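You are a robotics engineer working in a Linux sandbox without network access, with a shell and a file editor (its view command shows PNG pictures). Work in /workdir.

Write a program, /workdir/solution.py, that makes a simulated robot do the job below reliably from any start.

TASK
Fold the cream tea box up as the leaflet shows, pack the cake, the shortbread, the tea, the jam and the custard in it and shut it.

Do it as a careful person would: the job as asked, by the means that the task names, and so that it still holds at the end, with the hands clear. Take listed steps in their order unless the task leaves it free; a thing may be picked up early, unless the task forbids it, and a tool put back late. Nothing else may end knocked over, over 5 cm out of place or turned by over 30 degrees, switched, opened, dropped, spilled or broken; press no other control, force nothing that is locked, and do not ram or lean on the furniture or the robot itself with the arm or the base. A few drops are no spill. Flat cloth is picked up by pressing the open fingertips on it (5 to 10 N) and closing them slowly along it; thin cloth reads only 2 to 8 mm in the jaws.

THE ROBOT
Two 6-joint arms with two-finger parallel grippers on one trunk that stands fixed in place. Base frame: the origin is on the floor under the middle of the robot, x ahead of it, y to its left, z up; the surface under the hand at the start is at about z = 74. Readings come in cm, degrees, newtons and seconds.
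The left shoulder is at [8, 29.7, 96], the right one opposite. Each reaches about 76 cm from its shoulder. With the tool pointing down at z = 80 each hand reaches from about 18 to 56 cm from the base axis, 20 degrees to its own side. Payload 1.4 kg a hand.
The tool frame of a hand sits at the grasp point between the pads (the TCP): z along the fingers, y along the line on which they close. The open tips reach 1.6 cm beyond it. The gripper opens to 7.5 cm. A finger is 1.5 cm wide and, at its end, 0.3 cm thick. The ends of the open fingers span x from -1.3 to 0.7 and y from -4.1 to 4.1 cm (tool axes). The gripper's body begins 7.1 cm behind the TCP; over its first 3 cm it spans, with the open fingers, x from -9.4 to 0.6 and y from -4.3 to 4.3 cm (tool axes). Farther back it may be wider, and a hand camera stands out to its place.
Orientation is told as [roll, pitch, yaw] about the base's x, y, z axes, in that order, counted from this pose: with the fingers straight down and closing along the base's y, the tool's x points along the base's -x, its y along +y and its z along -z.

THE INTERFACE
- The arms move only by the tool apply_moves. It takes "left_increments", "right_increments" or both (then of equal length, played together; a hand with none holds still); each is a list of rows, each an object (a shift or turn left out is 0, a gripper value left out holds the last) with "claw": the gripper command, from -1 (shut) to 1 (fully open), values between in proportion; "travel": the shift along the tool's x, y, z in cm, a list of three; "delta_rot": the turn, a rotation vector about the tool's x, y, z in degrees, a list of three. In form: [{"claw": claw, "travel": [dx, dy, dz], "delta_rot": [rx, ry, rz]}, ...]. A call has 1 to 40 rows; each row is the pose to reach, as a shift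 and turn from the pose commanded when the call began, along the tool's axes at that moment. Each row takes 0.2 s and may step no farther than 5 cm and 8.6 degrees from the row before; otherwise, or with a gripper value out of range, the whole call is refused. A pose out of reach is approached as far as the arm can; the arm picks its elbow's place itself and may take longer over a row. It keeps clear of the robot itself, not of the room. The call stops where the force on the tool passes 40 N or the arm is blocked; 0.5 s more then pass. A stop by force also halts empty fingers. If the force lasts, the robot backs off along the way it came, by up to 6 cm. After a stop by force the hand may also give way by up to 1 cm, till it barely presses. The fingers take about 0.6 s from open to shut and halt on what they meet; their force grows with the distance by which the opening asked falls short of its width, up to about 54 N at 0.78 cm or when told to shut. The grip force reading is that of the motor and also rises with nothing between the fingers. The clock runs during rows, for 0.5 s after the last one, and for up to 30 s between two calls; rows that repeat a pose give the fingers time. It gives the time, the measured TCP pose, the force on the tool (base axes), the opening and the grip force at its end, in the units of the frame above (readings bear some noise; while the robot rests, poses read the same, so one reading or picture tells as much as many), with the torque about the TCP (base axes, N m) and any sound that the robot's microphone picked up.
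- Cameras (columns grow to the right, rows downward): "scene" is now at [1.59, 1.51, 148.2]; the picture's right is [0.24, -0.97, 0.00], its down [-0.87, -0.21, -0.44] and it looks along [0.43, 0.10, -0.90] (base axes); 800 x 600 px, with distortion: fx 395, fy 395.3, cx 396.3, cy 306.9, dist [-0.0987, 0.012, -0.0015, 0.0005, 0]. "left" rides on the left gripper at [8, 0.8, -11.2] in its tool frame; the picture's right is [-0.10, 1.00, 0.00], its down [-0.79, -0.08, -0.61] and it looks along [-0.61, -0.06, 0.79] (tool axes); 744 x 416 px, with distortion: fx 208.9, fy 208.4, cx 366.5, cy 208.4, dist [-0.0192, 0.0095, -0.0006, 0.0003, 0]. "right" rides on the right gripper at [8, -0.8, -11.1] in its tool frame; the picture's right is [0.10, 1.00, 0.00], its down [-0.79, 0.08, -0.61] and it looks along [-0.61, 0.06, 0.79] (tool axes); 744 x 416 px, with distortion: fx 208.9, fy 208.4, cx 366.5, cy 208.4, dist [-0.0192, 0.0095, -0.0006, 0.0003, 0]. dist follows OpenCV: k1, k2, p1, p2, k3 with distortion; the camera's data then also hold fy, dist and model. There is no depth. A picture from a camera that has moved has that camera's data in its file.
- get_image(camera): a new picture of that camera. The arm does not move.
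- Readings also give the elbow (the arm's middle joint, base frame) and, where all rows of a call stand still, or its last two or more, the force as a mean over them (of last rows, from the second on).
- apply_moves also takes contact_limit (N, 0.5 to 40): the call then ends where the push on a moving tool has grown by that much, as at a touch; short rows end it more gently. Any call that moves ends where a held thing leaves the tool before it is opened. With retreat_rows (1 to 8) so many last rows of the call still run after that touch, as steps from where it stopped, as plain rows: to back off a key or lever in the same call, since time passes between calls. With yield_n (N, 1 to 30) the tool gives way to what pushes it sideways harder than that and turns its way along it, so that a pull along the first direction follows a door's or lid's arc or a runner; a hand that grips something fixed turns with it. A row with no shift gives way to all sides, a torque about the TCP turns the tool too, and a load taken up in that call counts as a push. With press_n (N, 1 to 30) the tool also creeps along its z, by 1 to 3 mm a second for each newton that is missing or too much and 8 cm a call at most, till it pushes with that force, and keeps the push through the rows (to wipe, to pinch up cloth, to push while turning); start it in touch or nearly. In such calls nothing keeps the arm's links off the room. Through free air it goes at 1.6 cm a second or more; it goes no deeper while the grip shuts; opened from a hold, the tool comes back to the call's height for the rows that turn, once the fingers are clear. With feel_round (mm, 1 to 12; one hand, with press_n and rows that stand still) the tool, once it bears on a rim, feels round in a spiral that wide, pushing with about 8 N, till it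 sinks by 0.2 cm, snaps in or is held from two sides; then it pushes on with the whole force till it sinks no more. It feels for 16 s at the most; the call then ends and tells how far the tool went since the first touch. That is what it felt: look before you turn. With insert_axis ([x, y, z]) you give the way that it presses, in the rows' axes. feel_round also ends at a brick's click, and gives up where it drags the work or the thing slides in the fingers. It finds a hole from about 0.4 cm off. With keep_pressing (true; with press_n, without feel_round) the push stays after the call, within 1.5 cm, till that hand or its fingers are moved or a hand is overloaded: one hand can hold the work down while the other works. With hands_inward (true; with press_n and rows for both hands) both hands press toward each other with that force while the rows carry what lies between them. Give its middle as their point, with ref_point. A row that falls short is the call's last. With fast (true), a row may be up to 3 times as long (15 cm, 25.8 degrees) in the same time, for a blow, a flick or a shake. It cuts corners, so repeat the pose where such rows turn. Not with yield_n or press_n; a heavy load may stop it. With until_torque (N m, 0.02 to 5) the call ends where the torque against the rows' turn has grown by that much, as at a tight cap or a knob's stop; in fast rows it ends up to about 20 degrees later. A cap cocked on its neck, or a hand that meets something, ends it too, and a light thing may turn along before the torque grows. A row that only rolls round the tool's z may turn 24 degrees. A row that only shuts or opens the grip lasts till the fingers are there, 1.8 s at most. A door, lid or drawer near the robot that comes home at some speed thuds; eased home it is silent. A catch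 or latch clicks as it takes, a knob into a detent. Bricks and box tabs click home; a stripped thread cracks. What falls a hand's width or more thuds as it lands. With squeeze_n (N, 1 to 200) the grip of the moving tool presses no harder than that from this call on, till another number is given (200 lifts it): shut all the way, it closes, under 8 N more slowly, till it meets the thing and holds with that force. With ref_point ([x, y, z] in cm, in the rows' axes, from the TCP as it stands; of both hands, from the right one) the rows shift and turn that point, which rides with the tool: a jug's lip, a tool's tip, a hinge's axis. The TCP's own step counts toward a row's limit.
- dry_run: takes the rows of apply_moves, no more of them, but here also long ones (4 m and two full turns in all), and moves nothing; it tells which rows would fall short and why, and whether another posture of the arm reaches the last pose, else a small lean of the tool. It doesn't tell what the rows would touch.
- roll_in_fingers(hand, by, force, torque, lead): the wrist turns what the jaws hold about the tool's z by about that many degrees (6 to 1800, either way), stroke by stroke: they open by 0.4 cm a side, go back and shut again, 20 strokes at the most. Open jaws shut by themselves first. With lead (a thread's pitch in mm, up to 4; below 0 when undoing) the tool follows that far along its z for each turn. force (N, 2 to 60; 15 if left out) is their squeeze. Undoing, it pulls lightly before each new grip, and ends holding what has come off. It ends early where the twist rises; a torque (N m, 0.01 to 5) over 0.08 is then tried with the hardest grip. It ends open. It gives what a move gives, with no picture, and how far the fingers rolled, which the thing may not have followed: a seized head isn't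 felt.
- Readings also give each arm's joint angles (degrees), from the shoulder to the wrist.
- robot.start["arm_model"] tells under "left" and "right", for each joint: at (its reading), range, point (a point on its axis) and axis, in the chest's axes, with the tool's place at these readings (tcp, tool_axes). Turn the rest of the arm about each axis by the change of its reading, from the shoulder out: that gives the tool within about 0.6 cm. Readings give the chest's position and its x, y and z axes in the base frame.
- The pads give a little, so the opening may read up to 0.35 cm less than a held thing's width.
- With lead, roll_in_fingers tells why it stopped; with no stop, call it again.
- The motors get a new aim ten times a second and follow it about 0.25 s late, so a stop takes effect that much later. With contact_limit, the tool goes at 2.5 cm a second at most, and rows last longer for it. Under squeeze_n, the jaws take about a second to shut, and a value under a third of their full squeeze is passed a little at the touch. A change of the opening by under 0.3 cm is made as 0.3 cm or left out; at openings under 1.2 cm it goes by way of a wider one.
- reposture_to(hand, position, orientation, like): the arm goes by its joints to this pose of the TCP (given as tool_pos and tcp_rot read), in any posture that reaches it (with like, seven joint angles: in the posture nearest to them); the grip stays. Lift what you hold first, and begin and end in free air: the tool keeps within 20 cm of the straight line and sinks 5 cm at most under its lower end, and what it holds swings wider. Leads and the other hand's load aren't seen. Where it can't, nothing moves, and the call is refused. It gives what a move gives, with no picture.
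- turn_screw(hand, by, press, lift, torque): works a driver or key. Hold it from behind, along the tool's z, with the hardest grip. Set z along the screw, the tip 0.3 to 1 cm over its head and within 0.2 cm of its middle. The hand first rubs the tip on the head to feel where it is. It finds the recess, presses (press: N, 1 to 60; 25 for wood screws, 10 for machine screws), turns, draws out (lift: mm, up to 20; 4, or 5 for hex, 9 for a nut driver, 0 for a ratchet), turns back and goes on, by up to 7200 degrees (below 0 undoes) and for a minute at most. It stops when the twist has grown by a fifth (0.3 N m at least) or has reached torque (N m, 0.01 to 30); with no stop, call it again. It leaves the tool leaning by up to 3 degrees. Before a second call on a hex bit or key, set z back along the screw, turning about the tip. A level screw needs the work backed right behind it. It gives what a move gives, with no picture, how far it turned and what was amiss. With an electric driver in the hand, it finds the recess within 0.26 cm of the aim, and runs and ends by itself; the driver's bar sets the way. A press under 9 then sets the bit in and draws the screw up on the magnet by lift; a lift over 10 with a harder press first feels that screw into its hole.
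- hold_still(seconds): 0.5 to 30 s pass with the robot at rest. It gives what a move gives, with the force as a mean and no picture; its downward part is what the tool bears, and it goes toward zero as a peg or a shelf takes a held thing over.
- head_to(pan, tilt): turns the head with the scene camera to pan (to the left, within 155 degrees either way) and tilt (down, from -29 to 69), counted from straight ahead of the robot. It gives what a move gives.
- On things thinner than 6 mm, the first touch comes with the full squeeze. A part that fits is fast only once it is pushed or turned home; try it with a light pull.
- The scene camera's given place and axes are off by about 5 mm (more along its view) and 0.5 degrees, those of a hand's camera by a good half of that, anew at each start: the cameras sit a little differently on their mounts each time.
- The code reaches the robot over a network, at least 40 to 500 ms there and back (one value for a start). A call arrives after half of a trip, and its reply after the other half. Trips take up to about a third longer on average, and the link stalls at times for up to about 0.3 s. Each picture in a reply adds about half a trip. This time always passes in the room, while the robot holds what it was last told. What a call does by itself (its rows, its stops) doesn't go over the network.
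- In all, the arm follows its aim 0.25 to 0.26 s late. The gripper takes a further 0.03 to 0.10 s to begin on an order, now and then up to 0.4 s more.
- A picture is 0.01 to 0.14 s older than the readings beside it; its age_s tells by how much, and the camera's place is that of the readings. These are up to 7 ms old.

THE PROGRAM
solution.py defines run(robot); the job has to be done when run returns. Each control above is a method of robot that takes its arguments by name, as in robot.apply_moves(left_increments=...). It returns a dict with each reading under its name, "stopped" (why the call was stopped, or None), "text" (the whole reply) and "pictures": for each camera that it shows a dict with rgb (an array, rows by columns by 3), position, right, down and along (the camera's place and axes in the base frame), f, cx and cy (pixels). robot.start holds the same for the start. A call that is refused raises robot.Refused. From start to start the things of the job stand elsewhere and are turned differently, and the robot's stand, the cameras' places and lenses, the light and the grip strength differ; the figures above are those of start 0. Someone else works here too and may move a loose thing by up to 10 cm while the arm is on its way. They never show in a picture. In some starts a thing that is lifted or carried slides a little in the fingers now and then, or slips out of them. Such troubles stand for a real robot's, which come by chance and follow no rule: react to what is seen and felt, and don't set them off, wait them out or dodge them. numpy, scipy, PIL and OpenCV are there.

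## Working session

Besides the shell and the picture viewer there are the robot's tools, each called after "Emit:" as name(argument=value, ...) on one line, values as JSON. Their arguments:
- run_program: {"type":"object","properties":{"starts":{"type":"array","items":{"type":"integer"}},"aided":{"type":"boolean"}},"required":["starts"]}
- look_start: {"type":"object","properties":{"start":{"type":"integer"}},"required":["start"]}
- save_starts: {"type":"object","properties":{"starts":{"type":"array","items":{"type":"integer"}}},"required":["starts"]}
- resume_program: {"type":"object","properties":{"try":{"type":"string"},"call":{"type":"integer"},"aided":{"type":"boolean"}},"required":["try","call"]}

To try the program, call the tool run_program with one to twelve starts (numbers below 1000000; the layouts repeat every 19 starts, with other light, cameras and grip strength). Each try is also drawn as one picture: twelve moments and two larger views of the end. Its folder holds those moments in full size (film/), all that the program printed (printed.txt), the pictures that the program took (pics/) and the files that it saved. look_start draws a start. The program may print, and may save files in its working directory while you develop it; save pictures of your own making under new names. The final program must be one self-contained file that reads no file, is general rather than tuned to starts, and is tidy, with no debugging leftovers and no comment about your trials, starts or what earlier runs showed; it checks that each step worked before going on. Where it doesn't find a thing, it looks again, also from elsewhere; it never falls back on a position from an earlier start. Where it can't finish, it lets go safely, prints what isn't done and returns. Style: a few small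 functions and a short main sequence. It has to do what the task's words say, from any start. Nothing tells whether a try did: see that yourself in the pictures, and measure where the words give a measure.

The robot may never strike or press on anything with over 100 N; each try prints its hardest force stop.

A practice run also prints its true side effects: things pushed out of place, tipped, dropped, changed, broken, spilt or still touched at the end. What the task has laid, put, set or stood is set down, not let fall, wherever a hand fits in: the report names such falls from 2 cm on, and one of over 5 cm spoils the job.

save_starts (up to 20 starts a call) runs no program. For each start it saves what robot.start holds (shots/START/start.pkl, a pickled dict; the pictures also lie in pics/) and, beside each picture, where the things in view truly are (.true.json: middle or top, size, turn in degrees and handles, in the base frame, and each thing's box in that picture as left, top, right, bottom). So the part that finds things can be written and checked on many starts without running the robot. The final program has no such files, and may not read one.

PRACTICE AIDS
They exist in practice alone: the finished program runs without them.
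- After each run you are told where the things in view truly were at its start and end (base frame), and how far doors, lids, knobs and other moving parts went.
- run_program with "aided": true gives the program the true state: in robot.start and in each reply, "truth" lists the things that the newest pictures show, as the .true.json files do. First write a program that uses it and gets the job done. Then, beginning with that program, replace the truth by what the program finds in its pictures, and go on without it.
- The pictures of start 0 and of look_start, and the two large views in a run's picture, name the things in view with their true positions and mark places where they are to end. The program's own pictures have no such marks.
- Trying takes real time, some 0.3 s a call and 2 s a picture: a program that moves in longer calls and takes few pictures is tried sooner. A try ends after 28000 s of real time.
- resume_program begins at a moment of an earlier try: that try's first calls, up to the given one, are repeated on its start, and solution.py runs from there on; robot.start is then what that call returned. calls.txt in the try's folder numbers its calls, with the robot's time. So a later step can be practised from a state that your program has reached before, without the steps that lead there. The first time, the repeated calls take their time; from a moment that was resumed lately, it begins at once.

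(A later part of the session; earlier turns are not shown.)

View /workdir/v/sheet0.png

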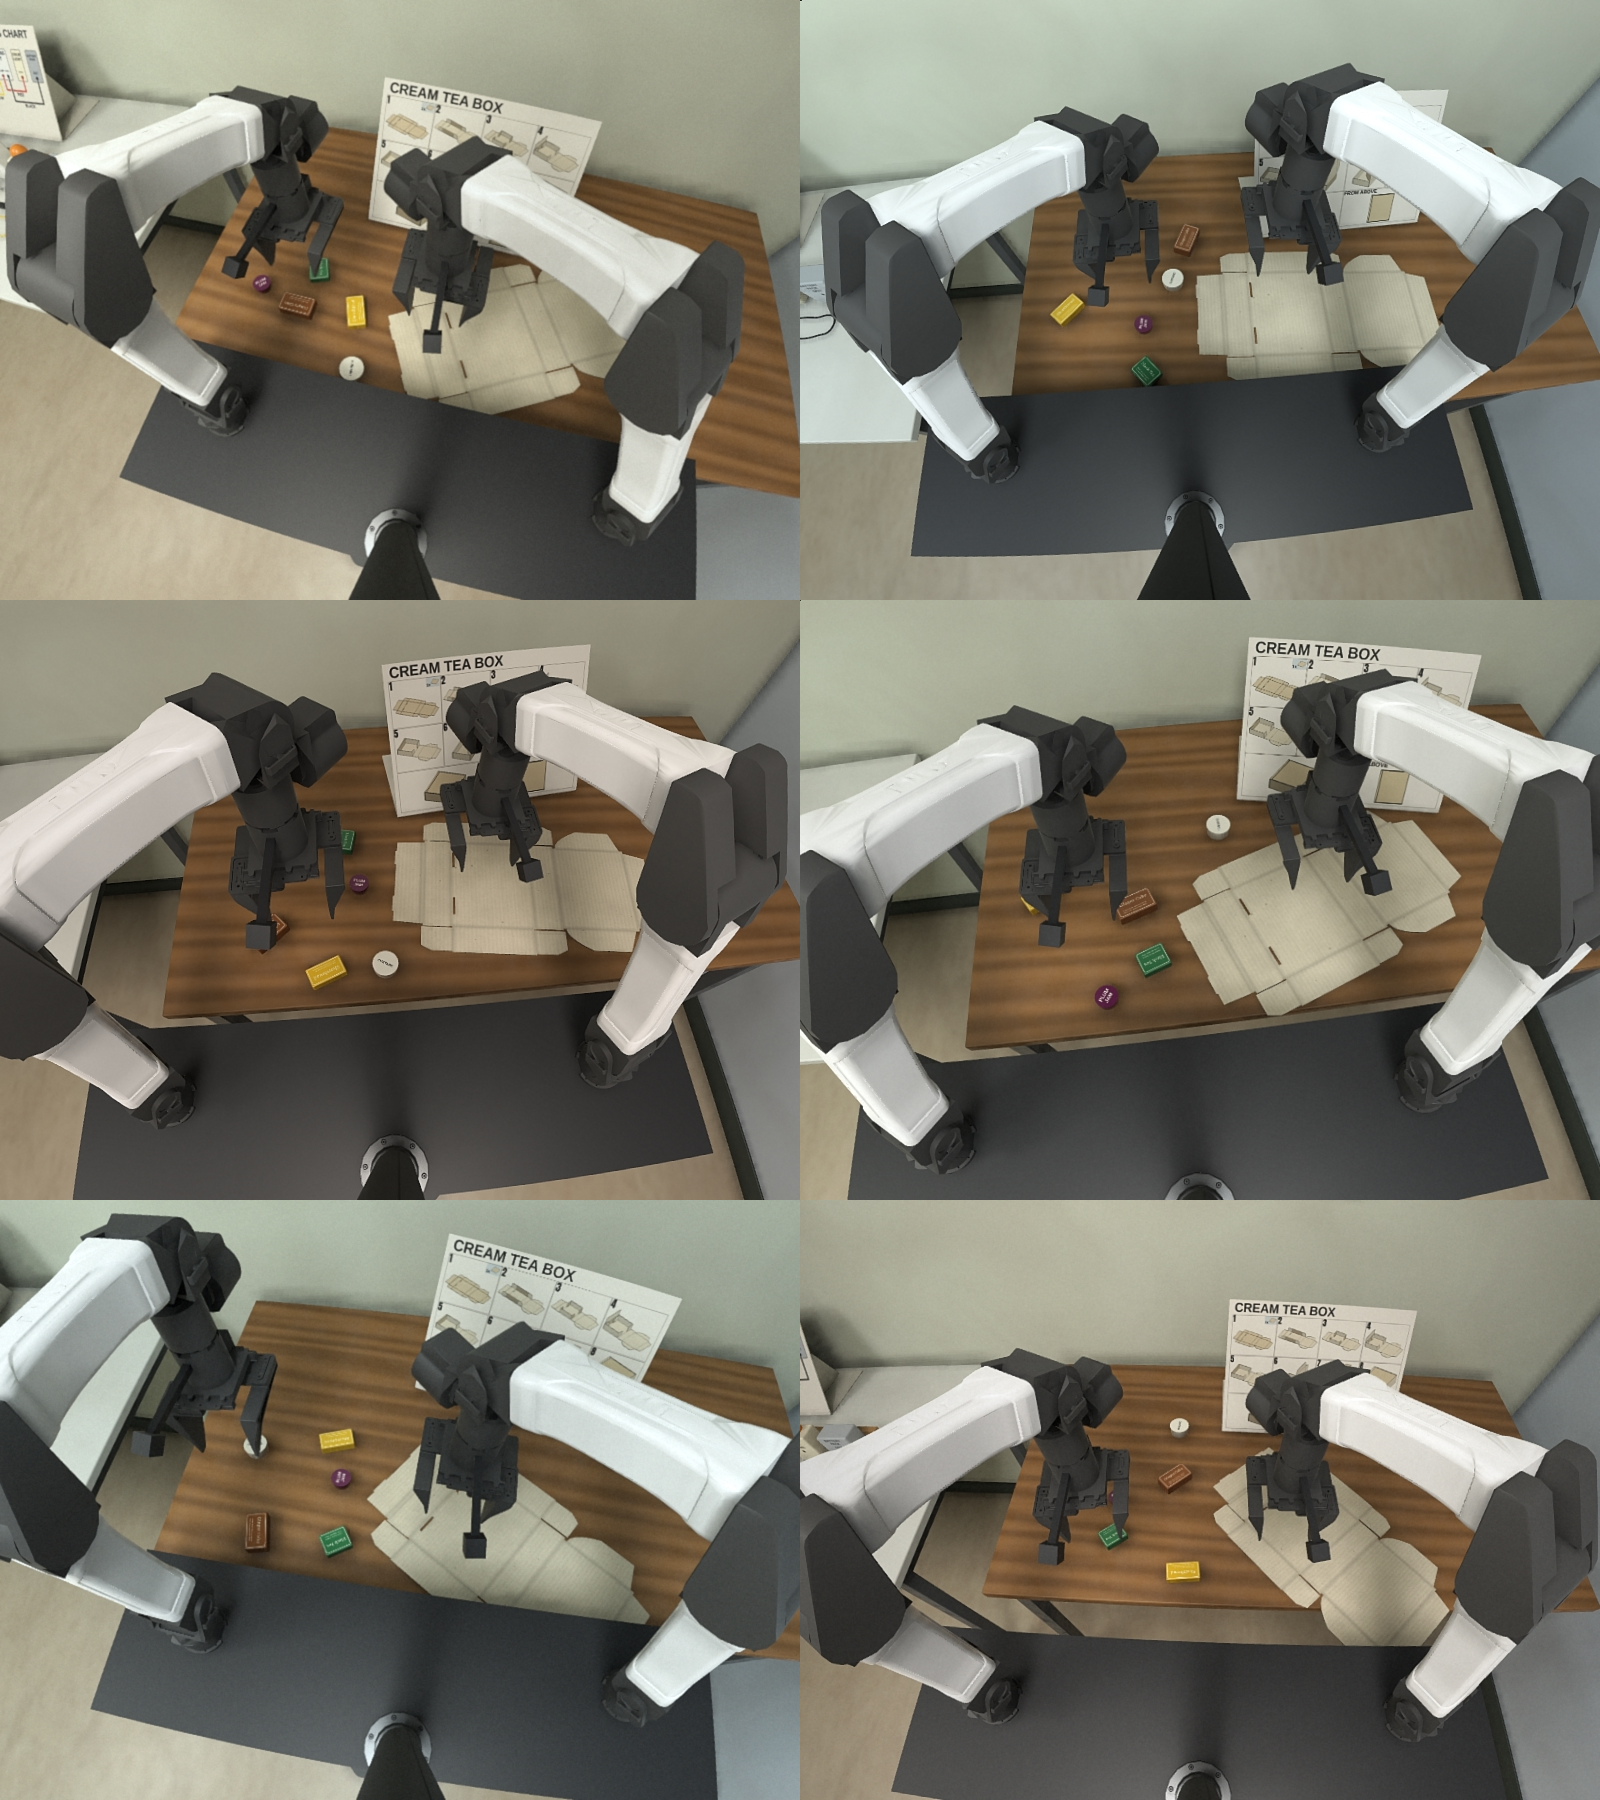

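View /workdir/v/sheet1.png

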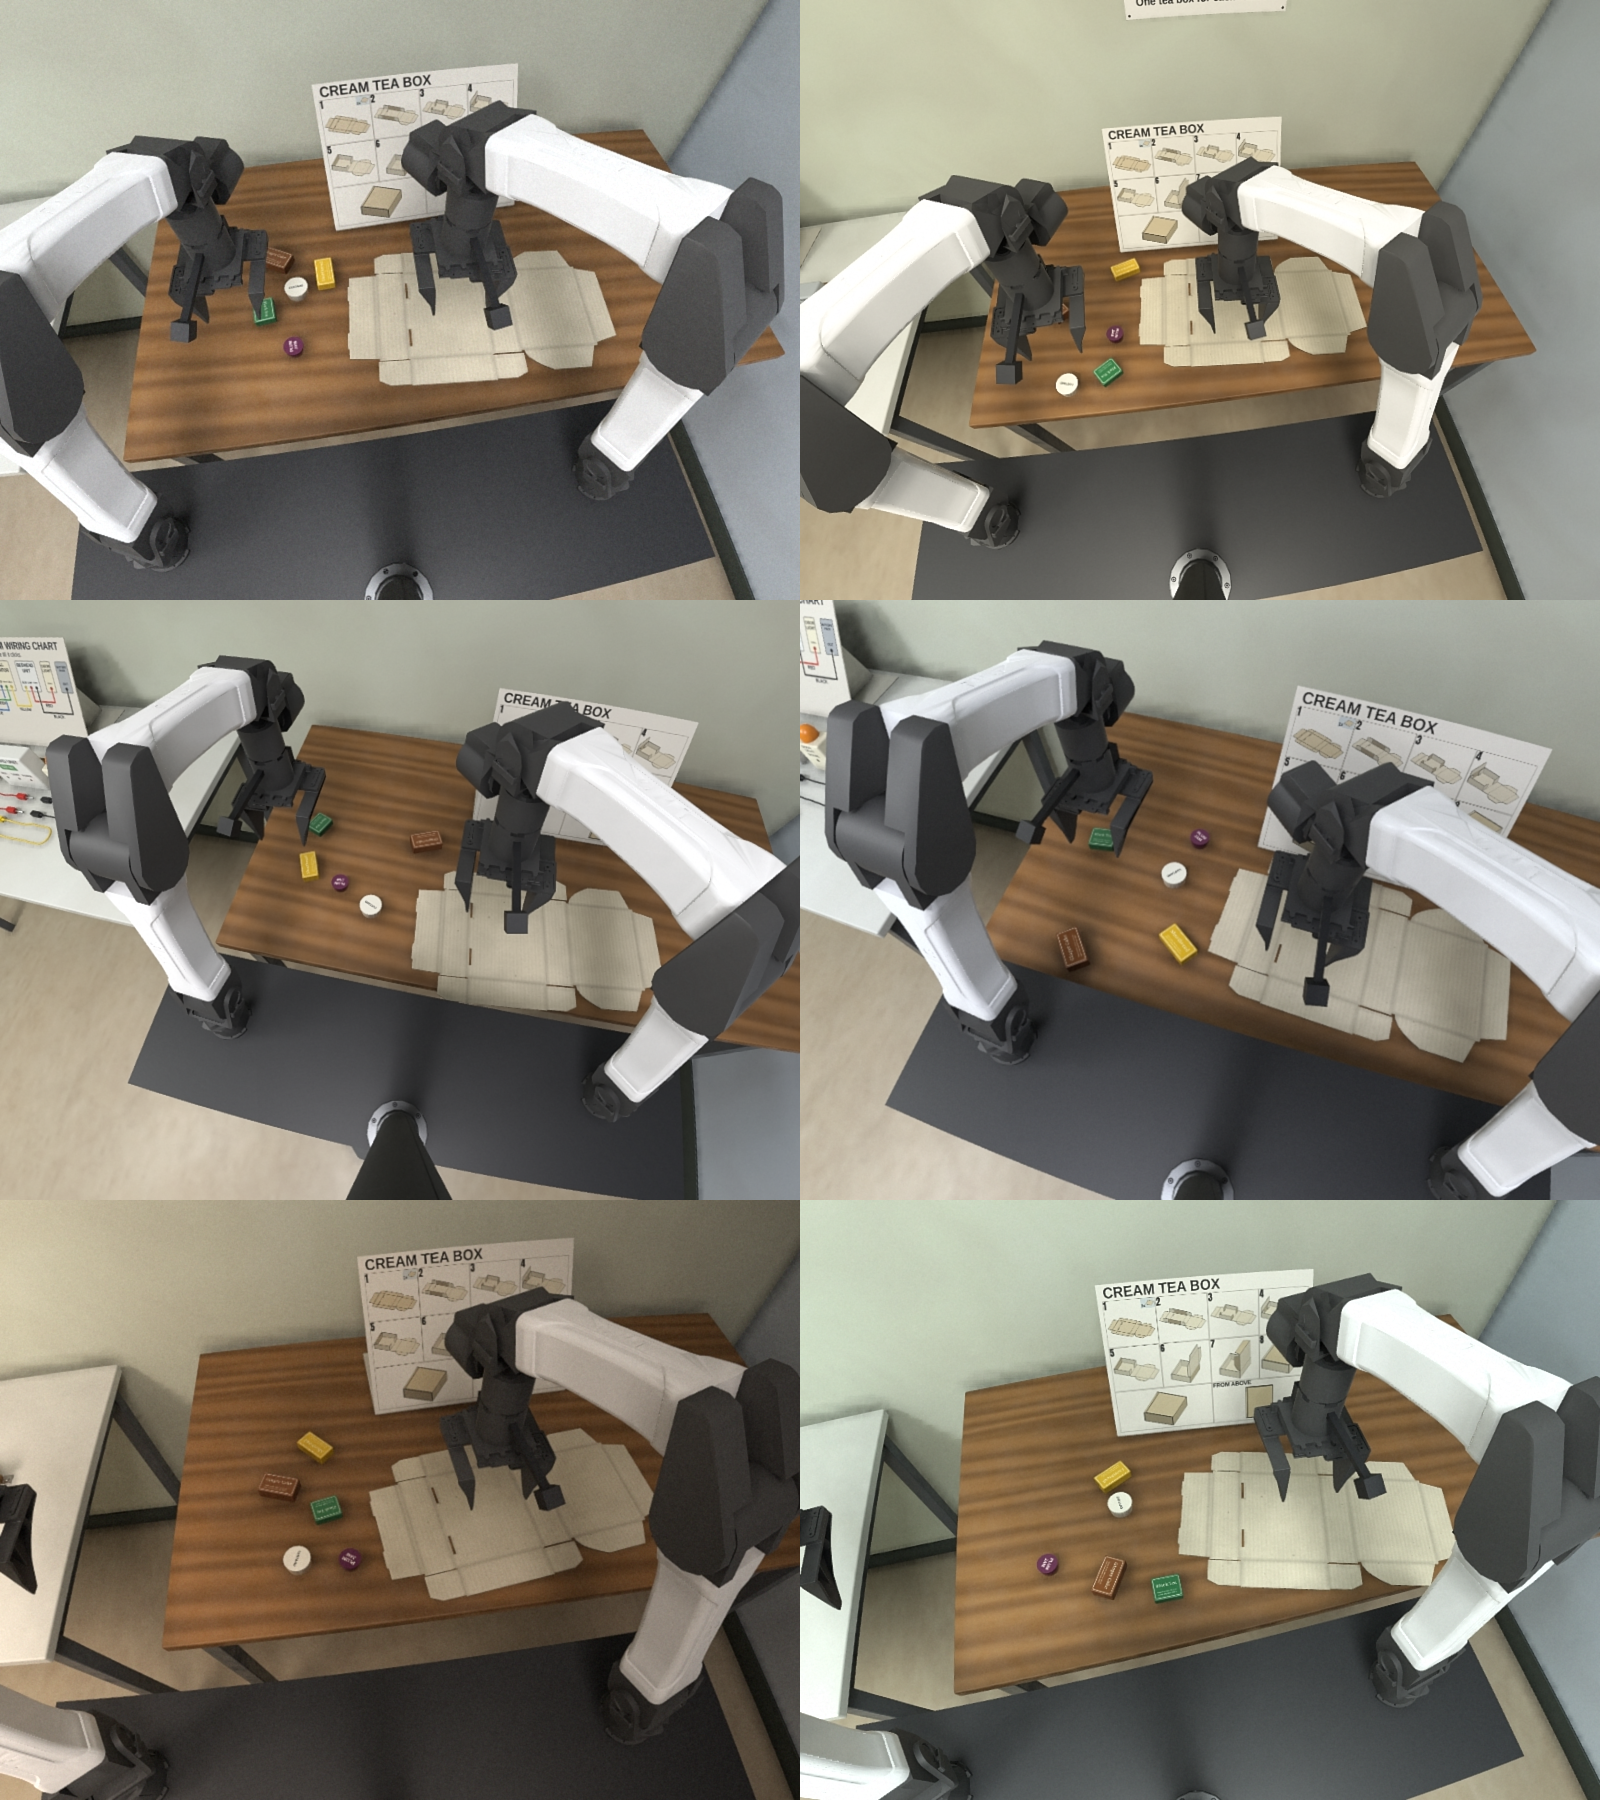

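```bash
cd /workdir && python3 -c "
import json,pickle
for n in range(19):
    s=pickle.load(open(f'shots/{n}/start.pkl','rb'))
    T={}
    for c in ['scene','left','right']:
        for t in json.load(open(f'shots/{n}/pics/000_{c}.true.json'))['things']: T[t['name']]=t
    b=T['cream tea box']
    print(n,b['centre'],b['size'],b['yaw'],'head',s['head pan, tilt'],s['pictures']['scene']['position'],'f',s['pictures']['scene']['f'],s['pictures']['left']['f'],'L',s['left_tool_pos'],s['left_tcp_rot'],'R',s['right_tool_pos'],s['right_tcp_rot'],s['chest position'])
    print('    ',[(k,T[k]['centre'][:2],T[k]['yaw']) for k in ['cake','shortbread','tea','jam','custard'] if k in T])
    if n==0: sz={k:T[k]['size'] for k in ['cake','shortbread','tea','jam','custard']}
    assert all(T[k]['size']==sz[k] for k in sz if k in T)
    print('    ',[k.replace('cream tea box','') for k in T if k not in sz] if n in(6,7) else '')
"
cat shots/6/pics/000_scene.true.json
```

```text
0 [34.6, -9.9, 74.1] [19.3, 16.3, 0.3] -153.0 head [13.7, 63.9] [  1.59   1.51 148.2 ] f 395.0 208.9 L [29.88, 25.62, 94.99] [-0.7, 0.0, -0.3] R [26.96, 1.53, 95.11] [0.1, 0.1, 1.0] [0.0, -0.01, 96.01]
     [('cake', [31.2, 29.9], 89.0), ('shortbread', [32.8, 17.8], 20.0), ('tea', [40.6, 28.5], -159.0), ('jam', [34.2, 39.2], -42.0), ('custard', [20.8, 15.1], -172.0)]
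     
1 [33.1, -22.9, 74.1] [19.3, 16.3, 0.3] 177.0 head [-3.9, 64.9] [  1.62  -0.42 148.09] f 381.1 208.9 L [32.32, 9.11, 95.04] [0.6, -0.3, -0.3] R [29.33, -15.87, 99.84] [0.6, 0.3, 0.4] [0.01, 0.0, 96.01]
     [('cake', [52.2, -2.5], -24.0), ('shortbread', [36.6, 24.0], -44.0), ('tea', [21.9, 7.5], -141.0), ('jam', [31.8, 7.8], -10.0), ('custard', [41.8, 1.2], -22.0)]
     
2 [42.8, -23.3, 74.1] [19.3, 16.3, 0.3] 172.0 head [-4.6, 63.2] [  1.83  -0.52 148.28] f 425.9 208.9 L [25.63, 8.71, 101.82] [-0.6, 0.3, -0.7] R [35.23, -17.44, 95.0] [0.5, 0.2, 0.7] [-0.01, 0.0, 95.99]
     [('cake', [35.3, 20.6], 132.0), ('shortbread', [26.8, 9.7], 113.0), ('tea', [55.1, 5.8], 168.0), ('jam', [44.3, 3.0], -103.0), ('custard', [27.2, -0.9], -121.0)]
     
3 [38.4, -22.6, 74.1] [19.3, 16.3, 0.3] -161.0 head [-6.8, 61.9] [  1.97  -0.78 148.43] f 469.2 208.9 L [31.43, 10.57, 95.05] [-0.5, 0.2, -0.8] R [33.25, -21.2, 95.0] [0.5, 0.1, 0.3] [0.01, -0.01, 96.0]
     [('cake', [43.0, 5.7], -70.0), ('shortbread', [47.1, 22.6], 122.0), ('tea', [32.4, 3.3], 110.0), ('jam', [26.5, 11.3], -34.0), ('custard', [58.4, -11.4], -180.0)]
     
4 [32.5, -9.1, 74.1] [19.3, 16.3, 0.3] 147.0 head [8.5, 65.6] [  1.47   0.91 148.01] f 432.1 208.9 L [28.11, 27.74, 101.3] [-0.6, -0.2, -0.2] R [26.66, -4.24, 95.03] [0.6, 0.4, 0.8] [-0.01, 0.01, 96.0]
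     [('cake', [25.2, 30.5], -166.0), ('shortbread', [46.8, 20.2], 110.0), ('tea', [25.9, 16.0], 123.0), ('jam', [38.4, 17.5], 0.0), ('custard', [43.0, 36.0], 102.0)]
     
5 [45.4, -21.0, 74.1] [19.3, 16.3, 0.3] 132.0 head [2.1, 58.1] [  2.47   0.26 148.89] f 394.9 208.9 L [28.72, 16.94, 98.01] [-0.4, 0.4, -0.2] R [30.92, -11.98, 95.15] [0.6, 0.3, 0.6] [-0.01, 0.02, 95.99]
     [('cake', [54.9, 7.4], -48.0), ('shortbread', [32.3, 4.3], 96.0), ('tea', [39.9, 19.5], 128.0), ('jam', [49.0, 19.8], -77.0), ('custard', [70.2, 7.3], 175.0)]
     
6 [41.8, -16.9, 74.1] [19.3, 16.3, 0.3] 175.0 head [-8.6, 60.4] [  2.12  -1.02 148.6 ] f 429.4 208.9 L [35.06, 18.43, 95.06] [0.4, -0.4, -0.4] R [30.14, -14.21, 97.54] [0.4, 0.3, 0.5] [0.0, -0.0, 96.01]
     [('cake', [59.2, 16.5], -120.0), ('shortbread', [54.1, 6.3], 3.0), ('tea', [46.9, 18.9], -174.0), ('jam', [38.0, 13.2], 6.0), ('custard', [50.8, 12.2], -87.0)]
     ['', ' inside', ' right side', ' right front ear', ' right back ear', ' front wall', ' wall top', ' back wall', ' inner wall', ' right lid wing', ' left side']
7 [48.2, -12.0, 74.1] [19.3, 16.3, 0.3] 176.0 head [-6.9, 57.8] [  2.45  -0.85 148.92] f 374.5 208.9 L [28.18, 17.85, 99.95] [0.3, 0.0, -0.7] R [31.53, -10.12, 95.05] [0.3, 0.1, 0.9] [-0.01, -0.02, 95.99]
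     [('cake', [52.2, 27.4], 39.0), ('shortbread', [61.7, 10.5], 109.0), ('tea', [34.5, 14.9], 125.0), ('jam', [43.3, 13.2], 170.0), ('custard', [32.3, 23.3], 76.0)]
     ['', ' inside', ' right side', ' right back ear', ' right front ear', ' back wall', ' front wall', ' wall top', ' right lid wing', ' inner wall', ' lid']
8 [34.8, -15.5, 74.1] [19.3, 16.3, 0.3] -175.0 head [11.5, 63.7] [  1.66   1.27 148.22] f 384.3 208.9 L [35.21, 27.7, 97.23] [-0.3, -0.1, -0.3] R [26.23, -6.41, 100.92] [0.5, 0.2, 0.9] [0.01, 0.01, 95.99]
     [('cake', [54.5, 5.1], 113.0), ('shortbread', [42.7, 30.0], 24.0), ('tea', [54.8, 31.1], 157.0), ('jam', [39.7, 21.8], 95.0), ('custard', [35.4, 13.8], 66.0)]
     
9 [39.3, -10.7, 74.1] [19.3, 16.3, 0.3] 177.0 head [16.8, 62.4] [  1.67   1.89 148.37] f 455.8 208.9 L [34.66, 27.73, 94.97] [0.2, 0.0, -0.1] R [26.94, -4.74, 94.91] [-0.5, -0.5, 0.7] [-0.0, 0.02, 96.01]
     [('cake', [24.3, 31.7], 40.0), ('shortbread', [30.7, 14.3], -126.0), ('tea', [47.9, 35.7], -82.0), ('jam', [53.3, 17.2], -121.0), ('custard', [43.6, 19.3], 138.0)]
     
10 [44.5, -21.6, 74.1] [19.3, 16.3, 0.3] -173.0 head [-7.8, 58.8] [  2.32  -0.95 148.79] f 475.7 208.9 L [26.77, 44.9, 99.68] [0.0, 0.9, 0.6] R [34.75, -18.33, 94.99] [0.7, 0.2, 0.6] [-0.02, -0.01, 96.0]
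     [('cake', [53.9, 15.2], -110.0), ('shortbread', [62.6, 8.1], 43.0), ('tea', [48.0, 6.6], 102.0), ('jam', [37.3, 3.1], 55.0), ('custard', [38.2, 12.0], 160.0)]
     
11 [40.7, -27.3, 74.1] [19.3, 16.3, 0.3] 164.0 head [-12.9, 59.2] [  2.16  -1.54 148.74] f 454.1 208.9 L [28.61, 42.6, 99.42] [0.1, 0.5, 0.5] R [31.19, -24.08, 98.81] [0.7, 0.1, 0.2] [-0.01, 0.0, 96.0]
     [('cake', [35.2, 6.7], 151.0), ('shortbread', [56.6, 3.1], 117.0), ('tea', [30.9, -2.9], -91.0), ('jam', [40.1, 17.2], 150.0), ('custard', [49.4, 2.5], 7.0)]
     
12 [35.7, -11.5, 74.1] [19.3, 16.3, 0.3] -174.0 head [-7.1, 62.3] [  1.91  -0.8  148.37] f 374.9 208.9 L [33.58, 21.03, 95.02] [0.5, -0.3, -0.2] R [28.32, -42.61, 98.32] [-0.2, 0.9, -0.6] [0.01, -0.0, 96.01]
     [('cake', [28.0, 19.8], 87.0), ('shortbread', [48.1, 17.0], 75.0), ('tea', [39.1, 18.6], -14.0), ('jam', [27.2, 11.1], -2.0), ('custard', [57.2, 1.7], -178.0)]
     
13 [41.0, -4.9, 74.1] [19.3, 16.3, 0.3] -149.0 head [16.2, 60.8] [  1.88   1.88 148.55] f 399.2 208.9 L [32.32, 22.92, 94.97] [0.3, -0.2, -0.2] R [26.99, -1.49, 95.09] [0.5, 0.1, 1.0] [0.0, -0.0, 96.01]
     [('cake', [55.2, 13.0], -178.0), ('shortbread', [64.5, 20.8], 15.0), ('tea', [34.1, 24.0], 130.0), ('jam', [47.1, 27.6], 160.0), ('custard', [48.7, 35.7], 73.0)]
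     
14 [31.5, -12.4, 74.1] [19.3, 16.3, 0.3] 175.0 head [5.7, 65.1] [  1.58   0.62 148.07] f 420.2 208.9 L [28.05, 18.13, 101.37] [-0.5, 0.2, -0.2] R [26.12, -6.92, 98.72] [0.6, 0.3, 1.0] [-0.0, 0.01, 96.01]
     [('cake', [48.8, 9.8], -103.0), ('shortbread', [46.7, 30.6], -154.0), ('tea', [25.9, 15.7], 72.0), ('jam', [35.7, 18.8], 156.0), ('custard', [32.5, 31.4], 44.0)]
     
15 [36.2, -4.6, 74.1] [19.3, 16.3, 0.3] 163.0 head [2.4, 60.3] [  2.2    0.29 148.61] f 371.2 208.9 L [32.53, 32.8, 95.04] [0.5, 0.0, -1.0] R [26.73, -5.73, 95.04] [-0.5, -0.5, 0.7] [0.0, 0.02, 96.01]
     [('cake', [41.8, 20.6], 94.0), ('shortbread', [23.2, 19.6], 3.0), ('tea', [52.8, 18.1], -52.0), ('jam', [59.9, 24.1], -89.0), ('custard', [36.7, 29.9], -42.0)]
     
16 [28.1, -14.9, 74.1] [19.3, 16.3, 0.3] 174.0 head [6.4, 64.6] [  1.63   0.7  148.12] f 396.7 208.9 L [31.9, 23.54, 98.08] [0.5, -0.5, -0.3] R [32.02, -8.39, 95.16] [0.6, 0.2, 0.9] [-0.01, 0.0, 96.02]
     [('cake', [54.6, 18.5], 78.0), ('shortbread', [38.5, 10.9], -24.0), ('tea', [22.0, 13.4], -13.0), ('jam', [34.5, 18.1], -138.0), ('custard', [32.5, 29.8], 160.0)]
     
17 [45.8, -20.6, 74.1] [19.3, 16.3, 0.3] 158.0 head [-0.3, 61.5] [ 2.0700e+00 -4.0000e-02  1.4848e+02] f 392.2 208.9 L [29.23, 16.06, 98.46] [-0.5, 0.2, -0.1] R [31.56, -10.17, 98.22] [0.3, 0.5, 0.6] [-0.01, -0.01, 95.99]
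     [('cake', [55.6, 10.3], 27.0), ('shortbread', [45.9, 26.9], -150.0), ('tea', [25.7, 1.8], 9.0), ('jam', [27.1, 13.5], -6.0), ('custard', [36.0, 16.0], -116.0)]
     
18 [45.8, -19.4, 74.1] [19.3, 16.3, 0.3] -174.0 head [-1.2, 60.9] [ 2.1300e+00 -1.4000e-01  1.4854e+02] f 410.5 208.9 L [33.41, 21.24, 94.93] [0.4, 0.0, -0.3] R [26.86, -4.08, 100.17] [0.7, -0.1, 0.7] [0.01, -0.01, 95.99]
     [('cake', [56.4, 14.0], 160.0), ('shortbread', [34.6, 22.5], 28.0), ('tea', [47.9, 10.2], -163.0), ('jam', [47.2, 28.4], 112.0), ('custard', [35.6, 12.3], -70.0)]
     
{"time_s": 0.0, "things": [{"name": "cream tea box", "centre": [41.8, -16.9, 74.1], "size": [19.3, 16.3, 0.3], "yaw": 175.0, "tilt": 0, "foot_top_z": [74.0, 74.3], "box": [402, 272, 494, 359]}, {"name": "cake", "centre": [59.2, 16.5, 75.2], "size": [7.0, 4.0, 2.4], "yaw": -120.0, "tilt": 0, "foot_top_z": [74.0, 76.4], "box": [266, 247, 295, 275]}, {"name": "cream tea box inside", "top": [41.7, -17.1, 74.3], "size": [16.6, 12.6], "yaw": 175.0}, {"name": "shortbread", "centre": [54.1, 6.3, 75.0], "size": [6.6, 3.6, 2.0], "yaw": 3.0, "tilt": 0, "foot_top_z": [74.0, 76.0], "box": [314, 258, 336, 290]}, {"name": "tea", "centre": [46.9, 18.9, 74.9], "size": [5.0, 4.2, 1.8], "yaw": -174.0, "tilt": 0, "foot_top_z": [74.0, 75.8], "box": [253, 297, 277, 327]}, {"name": "jam", "centre": [38.0, 13.2, 75.0], "size": [3.8, 3.8, 2.0], "yaw": 6.0, "tilt": 0, "foot_top_z": [74.0, 76.0], "box": [283, 337, 304, 358]}, {"name": "custard", "centre": [50.8, 12.2, 75.2], "size": [4.6, 4.6, 2.4], "yaw": -87.0, "tilt": 0, "foot_top_z": [74.0, 76.4], "box": [284, 278, 308, 301]}, {"name": "cream tea box right side", "centre": [29.5, -15.8, 74.1], "moves": "turns", "axis": [0.09, 1.0, 0.0], "pivot": [32.2, -16.0, 74.1], "now": 0.0, "shut_open":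 [90.0, 0.0], "box": [410, 353, 498, 385]}, {"name": "cream tea box right front ear", "centre": [30.5, -5.1, 74.1], "handles": [[31.1, -2.9, 74.1]], "moves": "turns", "axis": [1.0, -0.09, 0.0], "pivot": [30.2, -8.0, 74.1], "now": -0.0, "shut_open": [90.0, 0.0], "box": [379, 360, 412, 386]}, {"name": "cream tea box right back ear", "centre": [28.5, -26.5, 74.1], "handles": [[28.7, -28.8, 74.1]], "moves": "turns", "axis": [-1.0, 0.09, 0.0], "pivot": [28.7, -23.6, 74.1], "now": 0.0, "shut_open": [90.0, 0.0], "box": [493, 353, 528, 379]}, {"name": "cream tea box front wall", "centre": [42.8, -6.1, 74.1], "moves": "turns", "axis": [1.0, -0.09, 0.0], "pivot": [42.5, -8.8, 74.1], "now": -0.0, "shut_open": [90.0, 0.0], "box": [376, 273, 409, 362]}, {"name": "cream tea box wall top", "centre": [43.0, -3.2, 74.1], "moves": "turns", "axis": [1.0, -0.09, 0.0], "pivot": [43.0, -3.5, 74.1], "now": -0.0, "shut_open": [90.0, 0.0], "box": [374, 276, 380, 359]}, {"name": "cream tea box back wall", "centre": [40.8, -27.7, 74.1], "moves": "turns", "axis": [-1.0, 0.09, 0.0], "pivot": [41.0, -25.0, 74.1], "now": -0.0, "shut_open": [90.0, 0.0], "box": [481, 282, 522, 354]}, {"name": "cream tea box inner wall", "centre": [43.3, -0.2, 74.1], "handles": [[43.5, 1.6, 74.1]], "moves": "turns", "axis": [1.0, -0.09, 0.0], "pivot": [43.1, -2.8, 74.1], "now": -0.0, "shut_open": [90.0, 0.0], "box": [348, 277, 377, 360]}, {"name": "cream tea box right lid wing", "centre": [28.6, -37.3, 74.1], "handles": [[26.8, -38.4, 74.1]], "moves": "turns", "axis": [0.09, 1.0, 0.0], "pivot": [30.7, -37.1, 74.1], "now": 0.0, "shut_open": [90.0, 0.0], "box": [525, 345, 594, 370]}, {"name": "cream tea box left side", "centre": [54.0, -18.0, 74.1], "moves": "turns", "axis": [-0.09, -1.0, 0.0], "pivot": [51.4, -17.8, 74.1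], "now": 0.0, "shut_open": [90.0, 0.0], "box": [401, 253, 438, 274]}]}
```

```bash
cd /workdir && cat > lib0.py <<'EOF'
import numpy as np, time, pickle
from scipy.spatial.transform import Rotation as Rot
R0=np.diag([-1.,1,-1])
def rpy(r,p,y): return Rot.from_euler('xyz',[r,p,y],degrees=True).as_matrix()@R0
class Arm:
    def __init__(s,robot,side):
        s.robot=robot; s.side=side
        s.p=np.array(robot.start[side+'_tool_pos'],float); s.R=rpy(*robot.start[side+'_tcp_rot']); s.claw=1
    def rows(s,way,step=3.5,turn=7):
        out=[];p,R=s.p,s.R
        for (q,Q) in way:
            q=np.array(q,float)
            rv=Rot.from_matrix(R.T@Q).as_rotvec()
            n=max(1,int(np.ceil(max(np.linalg.norm(q-p)/step,np.degrees(np.linalg.norm(rv))/turn))))
            for i in range(1,n+1):
                out.append((p+(q-p)*i/n,R@Rot.from_rotvec(rv*i/n).as_matrix()))
            p,R=q,Q
        return out
    def enc(s,poses):
        return [dict(claw=s.claw,travel=(s.R.T@(p-s.p)).tolist(),delta_rot=Rot.from_matrix(s.R.T@R).as_rotvec(degrees=True).tolist()) for p,R in poses]
    def go(s,p,R=None,step=3.5,**kw):
        R=s.R if R is None else R
        P=s.rows([(p,R)],step)
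        while P:
            c,P=P[:40],P[40:]
            r=s.robot.apply_moves(**{s.side+'_increments':s.enc(c)},**kw)
            s.p,s.R=c[-1]
        print(s.side,'cmd',s.p.round(2),'read',r[s.side+'_tool_pos'],r[s.side+'_tcp_rot'],r[s.side+'_wrist_force'],r['stopped'])
        return r
EOF
cat lib0.py > solution.py; cat >> solution.py <<'EOF'
def run(robot):
    L=Arm(robot,'left');R=Arm(robot,'right')
    r=L.go([25,45,100],rpy(0,0,0))
    print(r['text']); print(r.keys())
    r=R.go([22,-48,100],rpy(0,0,0))
    r=robot.get_image(camera='scene'); print(r['text']); print({k:v for k,v in r.items() if k not in('text','pictures')})
    r=robot.head_to(pan=-10,tilt=45); print(r['text'])
    robot.get_image(camera='scene')
    # leaflet close-up
    for p in ([45,-17,98],[52,-17,98],[52,-25,98],[52,-9,98],[52,-17,90]):
        R.go(p,rpy(0,-25,0))
        robot.get_image(camera='right')
EOF
```

```text
(no output)
```

Emit:
run_program(starts=[6], aided=true)

```text
start 6: the program ran to its end; ended at 20 s after 15 calls; force stops 0; side effects: none; picture: runs/002_start6/film.png
truly, at the start (base frame, cm): cream tea box middle [41.8, -16.9, 74.1], turned 175.0 degrees; cake middle [59.2, 16.5, 75.2], turned -120.0 degrees; cream tea box inside top [41.7, -17.1, 74.3], turned 175.0 degrees; shortbread middle [54.1, 6.3, 75.0], turned 3.0 degrees; tea middle [46.9, 18.9, 74.9], turned -174.0 degrees; jam middle [38.0, 13.2, 75.0], turned 6.0 degrees; custard middle [50.8, 12.2, 75.2], turned -87.0 degrees; cream tea box right side middle [29.5, -15.8, 74.1], turned to 0.0 degrees (shut 90.0, open 0.0); cream tea box right front ear middle [30.5, -5.1, 74.1], turned to -0.0 degrees (shut 90.0, open 0.0); cream tea box right back ear middle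 [28.5, -26.5, 74.1], turned to 0.0 degrees (shut 90.0, open 0.0); cream tea box front wall middle [42.8, -6.1, 74.1], turned to -0.0 degrees (shut 90.0, open 0.0); cream tea box wall top middle [43.0, -3.2, 74.1], turned to -0.0 degrees (shut 90.0, open 0.0); cream tea box back wall middle [40.8, -27.7, 74.1], turned to -0.0 degrees (shut 90.0, open 0.0); cream tea box inner wall middle [43.3, -0.2, 74.1], turned to -0.0 degrees (shut 90.0, open 0.0); cream tea box right lid wing middle [28.6, -37.3, 74.1], turned to 0.0 degrees (shut 90.0, open 0.0); cream tea box left side middle [54.0, -18.0, 74.1], turned to 0.0 degrees (shut 90.0, open 0.0)
truly, at the end (base frame, cm): cream tea box middle [41.8, -16.9, 74.1], turned 175.0 degrees; cake middle [59.2, 16.5, 75.2], turned -120.0 degrees; cream tea box inside top [41.7, -17.1, 74.3], turned 175.0 degrees; shortbread middle [54.1, 6.3, 75.0], turned 3.0 degrees; tea middle [46.9, 18.9, 74.9], turned -174.0 degrees; jam middle [38.0, 13.2, 75.0], turned 6.0 degrees; custard middle [50.8, 12.2, 75.2], turned -87.0 degrees; cream tea box left side middle [54.0, -18.0, 74.1], turned to 0.0 degrees (shut 90.0, open 0.0); cream tea box left front ear middle [55.0, -7.3, 74.1], turned to -0.0 degrees (shut 90.0, open 0.0); cream tea box left back ear middle [53.0, -28.8, 74.1], turned to 0.0 degrees (shut 90.0, open 0.0); cream tea box front wall middle [42.8, -6.1, 74.1], turned to -0.0 degrees (shut 90.0, open 0.0); cream tea box back wall middle [40.8, -27.7, 74.1], turned to -0.0 degrees (shut 90.0, open 0.0); cream tea box wall top middle [43.0, -3.2, 74.1], turned to -0.0 degrees (shut 90.0, open 0.0); cream tea box inner wall middle [43.3, -0.2, 74.1], turned to -0.0 degrees (shut 90.0, open 0.0); leaflet middle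 [76.2, -17.6, 87.3], turned -88.0 degrees; cream tea box right side middle [29.5, -15.8, 74.1], turned to 0.0 degrees (shut 90.0, open 0.0)
truly, parts that move: cream tea box right side turns from 90 (shut) to 0 (open) degrees: 0 at the start, 0 to 0 on the way, 0 at the end; cream tea box right front ear turns from 90 (shut) to 0 (open) degrees: -0 at the start, -0 to -0 on the way, -0 at the end; cream tea box right back ear turns from 90 (shut) to 0 (open) degrees: 0 at the start, 0 to 0 on the way, 0 at the end; cream tea box front wall turns from 90 (shut) to 0 (open) degrees: -0 at the start, -0 to -0 on the way, -0 at the end; cream tea box wall top turns from 90 (shut) to 0 (open) degrees: -0 at the start, -0 to -0 on the way, -0 at the end; cream tea box back wall turns from 90 (shut) to 0 (open) degrees: -0 at the start, -0 to -0 on the way, -0 at the end; cream tea box inner wall turns from 90 (shut) to 0 (open) degrees: -0 at the start, -0 to -0 on the way, -0 at the end; cream tea box right lid wing turns from 90 (shut) to 0 (open) degrees: 0 at the start, 0 to 0 on the way, 0 at the end
.1]], 'moves': 'turns', 'axis': [-1.0, 0.09, 0.0], 'pivot': [39.1, -45.6, 74.1], 'now': 0.0, 'shut_open': [90.0, 0.0]}, {'name': 'cream tea box lid', 'centre': [39.8, -38.0, 74.1], 'moves': 'turns', 'axis': [-1.0, 0.09, 0.0], 'pivot': [40.5, -30.3, 74.1], 'now': 0.0, 'shut_open': [90.0, 0.0]}, {'name': 'cream tea box right back ear', 'centre': [28.5, -26.5, 74.1], 'handles': [[28.7, -28.8, 74.1]], 'moves': 'turns', 'axis': [-1.0, 0.09, 0.0], 'pivot': [28.7, -23.6, 74.1], 'now': 0.0, 'shut_open': [90.0, 0.0]}, {'name': 'cream tea box back wall', 'centre': [40.8, -27.7, 74.1], 'moves': 'turns', 'axis': [-1.0, 0.09, 0.0], 'pivot': [41.0, -25.0, 74.1], 'now': -0.0, 'shut_open':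 [90.0, 0.0]}, {'name': 'cream tea box left lid wing', 'centre': [51.0, -39.3, 74.1], 'handles': [[52.5, -40.7, 74.1]], 'moves': 'turns', 'axis': [-0.09, -1.0, 0.0], 'pivot': [49.0, -38.8, 74.1], 'now': 0.0, 'shut_open': [90.0, 0.0]}, {'name': 'cream tea box right side', 'centre': [29.5, -15.8, 74.1], 'moves': 'turns', 'axis': [0.09, 1.0, 0.0], 'pivot': [32.2, -16.0, 74.1], 'now': 0.0, 'shut_open': [90.0, 0.0]}, {'name': 'cream tea box left back ear', 'centre': [53.0, -28.8, 74.1], 'handles': [[51.8, -30.9, 74.1]], 'moves': 'turns', 'axis': [-1.0, 0.09, 0.0], 'pivot': [53.4, -25.8, 74.1], 'now': 0.0, 'shut_open': [90.0, 0.0]}]}
clock: 7.5
left_tool_pos: [24.88, 45.07, 99.97]
left_tcp_rot: [0.6, 0.0, 0.4]
left_wrist_force: [-2.9, -2.6, -2.2]
left_moment: [0.08, -0.02, 0.04]
left_opening: 7.52
left_gripper_force: 0.0
left_joint angles: [-32.7, 0.9, 0.0, 99.2, 79.5, 90.4, -32.3]
left_elbow: [8.0, 31.3, 122.4]
right_tool_pos: [21.81, -47.78, 99.68]
right_tcp_rot: [-0.4, 0.1, -0.5]
right_wrist_force: [-2.5, 2.8, -2.6]
right_moment: [-0.02, -0.01, -0.09]
right_opening: 7.52
right_gripper_force: 0.0
right_joint angles: [-41.2, -0.7, 0.0, 101.5, 79.0, 90.4, -40.7]
right_elbow: [7.3, -31.1, 122.39]
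chest position: [0.0, -0.0, 96.01]
chest axes: [[1.0, 0.0, 0.0], [0.0, 1.0, 0.0], [0.0, 0.0, 1.0]]
head pan, tilt: [-10.0, 45.0]
right cmd [ 45. -17.  98.] read [44.41, -17.17, 97.93] [0.3, -23.8, 1.4] [-5.0, -2.3, -1.8] None
right cmd [ 52. -17.  98.] read [52.3, -16.66, 98.46] [0.6, -26.9, -0.9] [-5.7, -2.0, -2.6] None
right cmd [ 52. -25.  98.] read [52.03, -24.99, 97.26] [-0.5, -23.7, -0.9] [7.2, 1.7, 2.8] None
right cmd [52. -9. 98.] read [52.12, -8.66, 98.77] [1.3, -26.4, 1.2] [-8.3, -2.8, -3.2] None
right cmd [ 52. -17.  90.] read [51.14, -17.23, 88.75] [-1.4, -22.0, -0.5] [5.6, 1.8, -0.6] None
```

```bash
cd /workdir && ls -R runs/002_start6; cat runs/002_start6/calls.txt; cat runs/002_start6/printed.txt | cut -c1-6000 | head -60
```

```text
runs/002_start6:
calls.txt
film
film.png
pics
printed.txt
solution.py

runs/002_start6/film:
00_0s.png
01_5s.png
02_5s.png
03_6s.png
04_6s.png
05_8s.png
06_8s.png
07_13s.png
08_13s.png
09_20s.png
10_20s.png
11_20s.png

runs/002_start6/pics:
000_left.json
000_left.png
000_right.json
000_right.png
000_scene.json
000_scene.png
004_scene.json
004_scene.png
006_scene.json
006_scene.png
008_right.json
008_right.png
011_right.json
011_right.png
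013_right.json
013_right.png
015_right.json
015_right.png
018_right.json
018_right.png
1 2.6 s apply_moves
2 5.4 s apply_moves
3 5.8 s get_image
4 7.5 s head_to
5 7.8 s get_image
6 11.3 s apply_moves
7 11.7 s get_image
8 13.1 s apply_moves
9 13.4 s get_image
10 15.2 s apply_moves
11 15.5 s get_image
12 17.6 s apply_moves
13 17.9 s get_image
14 19.7 s apply_moves
15 20.1 s get_image
left cmd [ 25.  45. 100.] read [24.97, 45.02, 99.97] [0.9, -0.4, 1.7] [-3.2, -3.3, -3.0] None
clock: 2.6
left_tool_pos: [24.97, 45.02, 99.97]
left_tcp_rot: [0.9, -0.4, 1.7]
left_wrist_force: [-3.2, -3.3, -3.0]
left_moment: [0.04, -0.05, 0.07]
left_opening: 7.52
left_gripper_force: 0.1
left_joint angles: [-32.6, 0.7, 0.0, 99.3, 79.1, 90.6, -30.9]
left_elbow: [7.99, 31.19, 122.41]
right_tool_pos: [30.15, -14.22, 97.54]
right_tcp_rot: [0.4, 0.3, 0.5]
right_wrist_force: [0.0, 1.1, 0.3]
right_moment: [0.04, -0.01, 0.01]
right_opening: 7.52
right_gripper_force: 0.0
right_joint angles: [28.7, 11.9, 0.0, 92.5, 75.7, 89.5, 28.2]
right_elbow: [12.51, -26.4, 121.82]
left joints allow a turn about the tool's z of: [80.0, -160.0]
chest position: [0.0, -0.0, 96.01]
chest axes: [[1.0, 0.0, 0.0], [0.0, 1.0, 0.0], [0.0, 0.0, 1.0]]
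head pan, tilt: [-8.6, 60.4]
dict_keys(['stopped', 'text', 'clock', 'left_tool_pos', 'left_tcp_rot', 'left_wrist_force', 'left_moment', 'left_opening', 'left_gripper_force', 'left_joint angles', 'left_elbow', 'right_tool_pos', 'right_tcp_rot', 'right_wrist_force', 'right_moment', 'right_opening', 'right_gripper_force', 'right_joint angles', 'right_elbow', "left joints allow a turn about the tool's z of", 'chest position', 'chest axes', 'head pan, tilt', 'truth', 'pictures'])
right cmd [ 22. -48. 100.] read [21.81, -47.66, 99.65] [-0.4, 0.1, -1.9] [-2.5, 2.8, -2.8] None
taken
{'stopped': None, 'taken': '', 'truth': [{'name': 'cream tea box', 'centre': [41.8, -16.9, 74.1], 'size': [19.3, 16.3, 0.3], 'yaw': 175.0, 'tilt': 0, 'foot_top_z': [74.0, 74.3]}, {'name': 'cake', 'centre': [59.2, 16.5, 75.2], 'size': [7.0, 4.0, 2.4], 'yaw': -120.0, 'tilt': 0, 'foot_top_z': [74.0, 76.4]}, {'name': 'cream tea box inside', 'top': [41.7, -17.1, 74.3], 'size': [16.6, 12.6], 'yaw': 175.0}, {'name': 'shortbread', 'centre': [54.1, 6.3, 75.0], 'size': [6.6, 3.6, 2.0], 'yaw': 3.0, 'tilt': 0, 'foot_top_z': [74.0, 76.0]}, {'name': 'tea', 'centre': [46.9, 18.9, 74.9], 'size': [5.0, 4.2, 1.8], 'yaw': -174.0, 'tilt': 0, 'foot_top_z': [74.0, 75.8]}, {'name': 'jam', 'centre': [38.0, 13.2, 75.0], 'size': [3.8, 3.8, 2.0], 'yaw': 6.0, 'tilt': 0, 'foot_top_z': [74.0, 76.0]}, {'name': 'custard', 'centre': [50.8, 12.2, 75.2], 'size': [4.6, 4.6, 2.4], 'yaw': -87.0, 'tilt': 0, 'foot_top_z': [74.0, 76.4]}, {'name': 'cream tea box right lid wing', 'centre': [28.6, -37.3, 74.1], 'handles': [[26.8, -38.4, 74.1]], 'moves': 'turns', 'axis': [0.09, 1.0, 0.0], 'pivot': [30.7, -37.1, 74.1], 'now': 0.0, 'shut_open': [90.0, 0.0]}, {'name': 'cream tea box lid flap', 'centre': [38.9, -47.8, 74.1], 'handles': [[38.8, -49.2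, 74.1]], 'moves': 'turns', 'axis': [-1.0, 0.09, 0.0], 'pivot': [39.1, -45.6, 74.1], 'now': 0.0, 'shut_open': [90.0, 0.0]}, {'name': 'cream tea box lid', 'centre': [39.8, -38.0, 74.1], 'moves': 'turns', 'axis': [-1.0, 0.09, 0.0], 'pivot': [40.5, -30.3, 74.1], 'now': 0.0, 'shut_open': [90.0, 0.0]}, {'name': 'cream tea box right back ear', 'centre': [28.5, -26.5, 74.1], 'handles': [[28.7, -28.8, 74.1]], 'moves': 'turns', 'axis': [-1.0, 0.09, 0.0], 'pivot': [28.7, -23.6, 74.1], 'now': 0.0, 'shut_open': [90.0, 0.0]}, {'name': 'cream tea box back wall', 'centre': [40.8, -27.7, 74.1], 'moves': 'turns', 'axis': [-1.0, 0.09, 0.0], 'pivot': [41.0, -25.0, 74.1], 'now': -0.0, 'shut_open': [90.0, 0.0]}, {'name': 'cream tea box left lid wing', 'centre': [51.0, -39.3, 74.1], 'handles': [[52.5, -40.7, 74.1]], 'moves': 'turns', 'axis': [-0.09, -1.0, 0.0], 'pivot': [49.0, -38.8, 74.1], 'now': 0.0, 'shut_open': [90.0, 0.0]}, {'name': 'cream tea box right side', 'centre': [29.5, -15.8, 74.1], 'moves': 'turns', 'axis': [0.09, 1.0, 0.0], 'pivot': [32.2, -16.0, 74.1], 'now': 0.0, 'shut_open': [90.0, 0.0]}, {'name': 'cream tea box left back ear', 'centre': [53.0, -28.8, 74.1], 'handles': [[51.8, -30.9, 74.1]], 'moves': 'turns', 'axis': [-1.0, 0.09, 0.0], 'pivot': [53.4, -25.8, 74.1], 'now': 0.0, 'shut_open': [90.0, 0.0]}]}
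clock: 7.5
left_tool_pos: [24.88, 45.07, 99.97]
left_tcp_rot: [0.6, 0.0, 0.4]
left_wrist_force: [-2.9, -2.6, -2.2]
left_moment: [0.08, -0.02, 0.04]
left_opening: 7.52
left_gripper_force: 0.0
left_joint angles: [-32.7, 0.9, 0.0, 99.2, 79.5, 90.4, -32.3]
left_elbow: [8.0, 31.3, 122.4]
right_tool_pos: [21.81, -47.78, 99.68]
right_tcp_rot: [-0.4, 0.1, -0.5]
right_wrist_force: [-2.5, 2.8, -2.6]
right_moment: [-0.02, -0.01, -0.09]
right_opening: 7.52
right_gripper_force: 0.0
right_joint angles: [-41.2, -0.7, 0.0, 101.5, 79.0, 90.4, -40.7]
right_elbow: [7.3, -31.1, 122.39]
chest position: [0.0, -0.0, 96.01]
chest axes: [[1.0, 0.0, 0.0], [0.0, 1.0, 0.0], [0.0, 0.0, 1.0]]
head pan, tilt: [-10.0, 45.0]
right cmd [ 45. -17.  98.] read [44.41, -17.17, 97.93] [0.3, -23.8, 1.4] [-5.0, -2.3, -1.8] None
right cmd [ 52. -17.  98.] read [52.3, -16.66, 98.46] [0.6, -26.9, -0.9] [-5.7, -2.0, -2.6] None
right cmd [ 52. -25.  98.] read [52.03, -24.99, 97.26] [-0.5, -23.7, -0.9] [7.2, 1.7, 2.8] None
right cmd [52. -9. 98.] read [52.12, -8.66, 98.77] [1.3, -26.4, 1.2] [-8.3, -2.8, -3.2] None
right cmd [ 52. -17.  90.] read [51.14, -17.23, 88.75] [-1.4, -22.0, -0.5] [5.6, 1.8, -0.6] None
```

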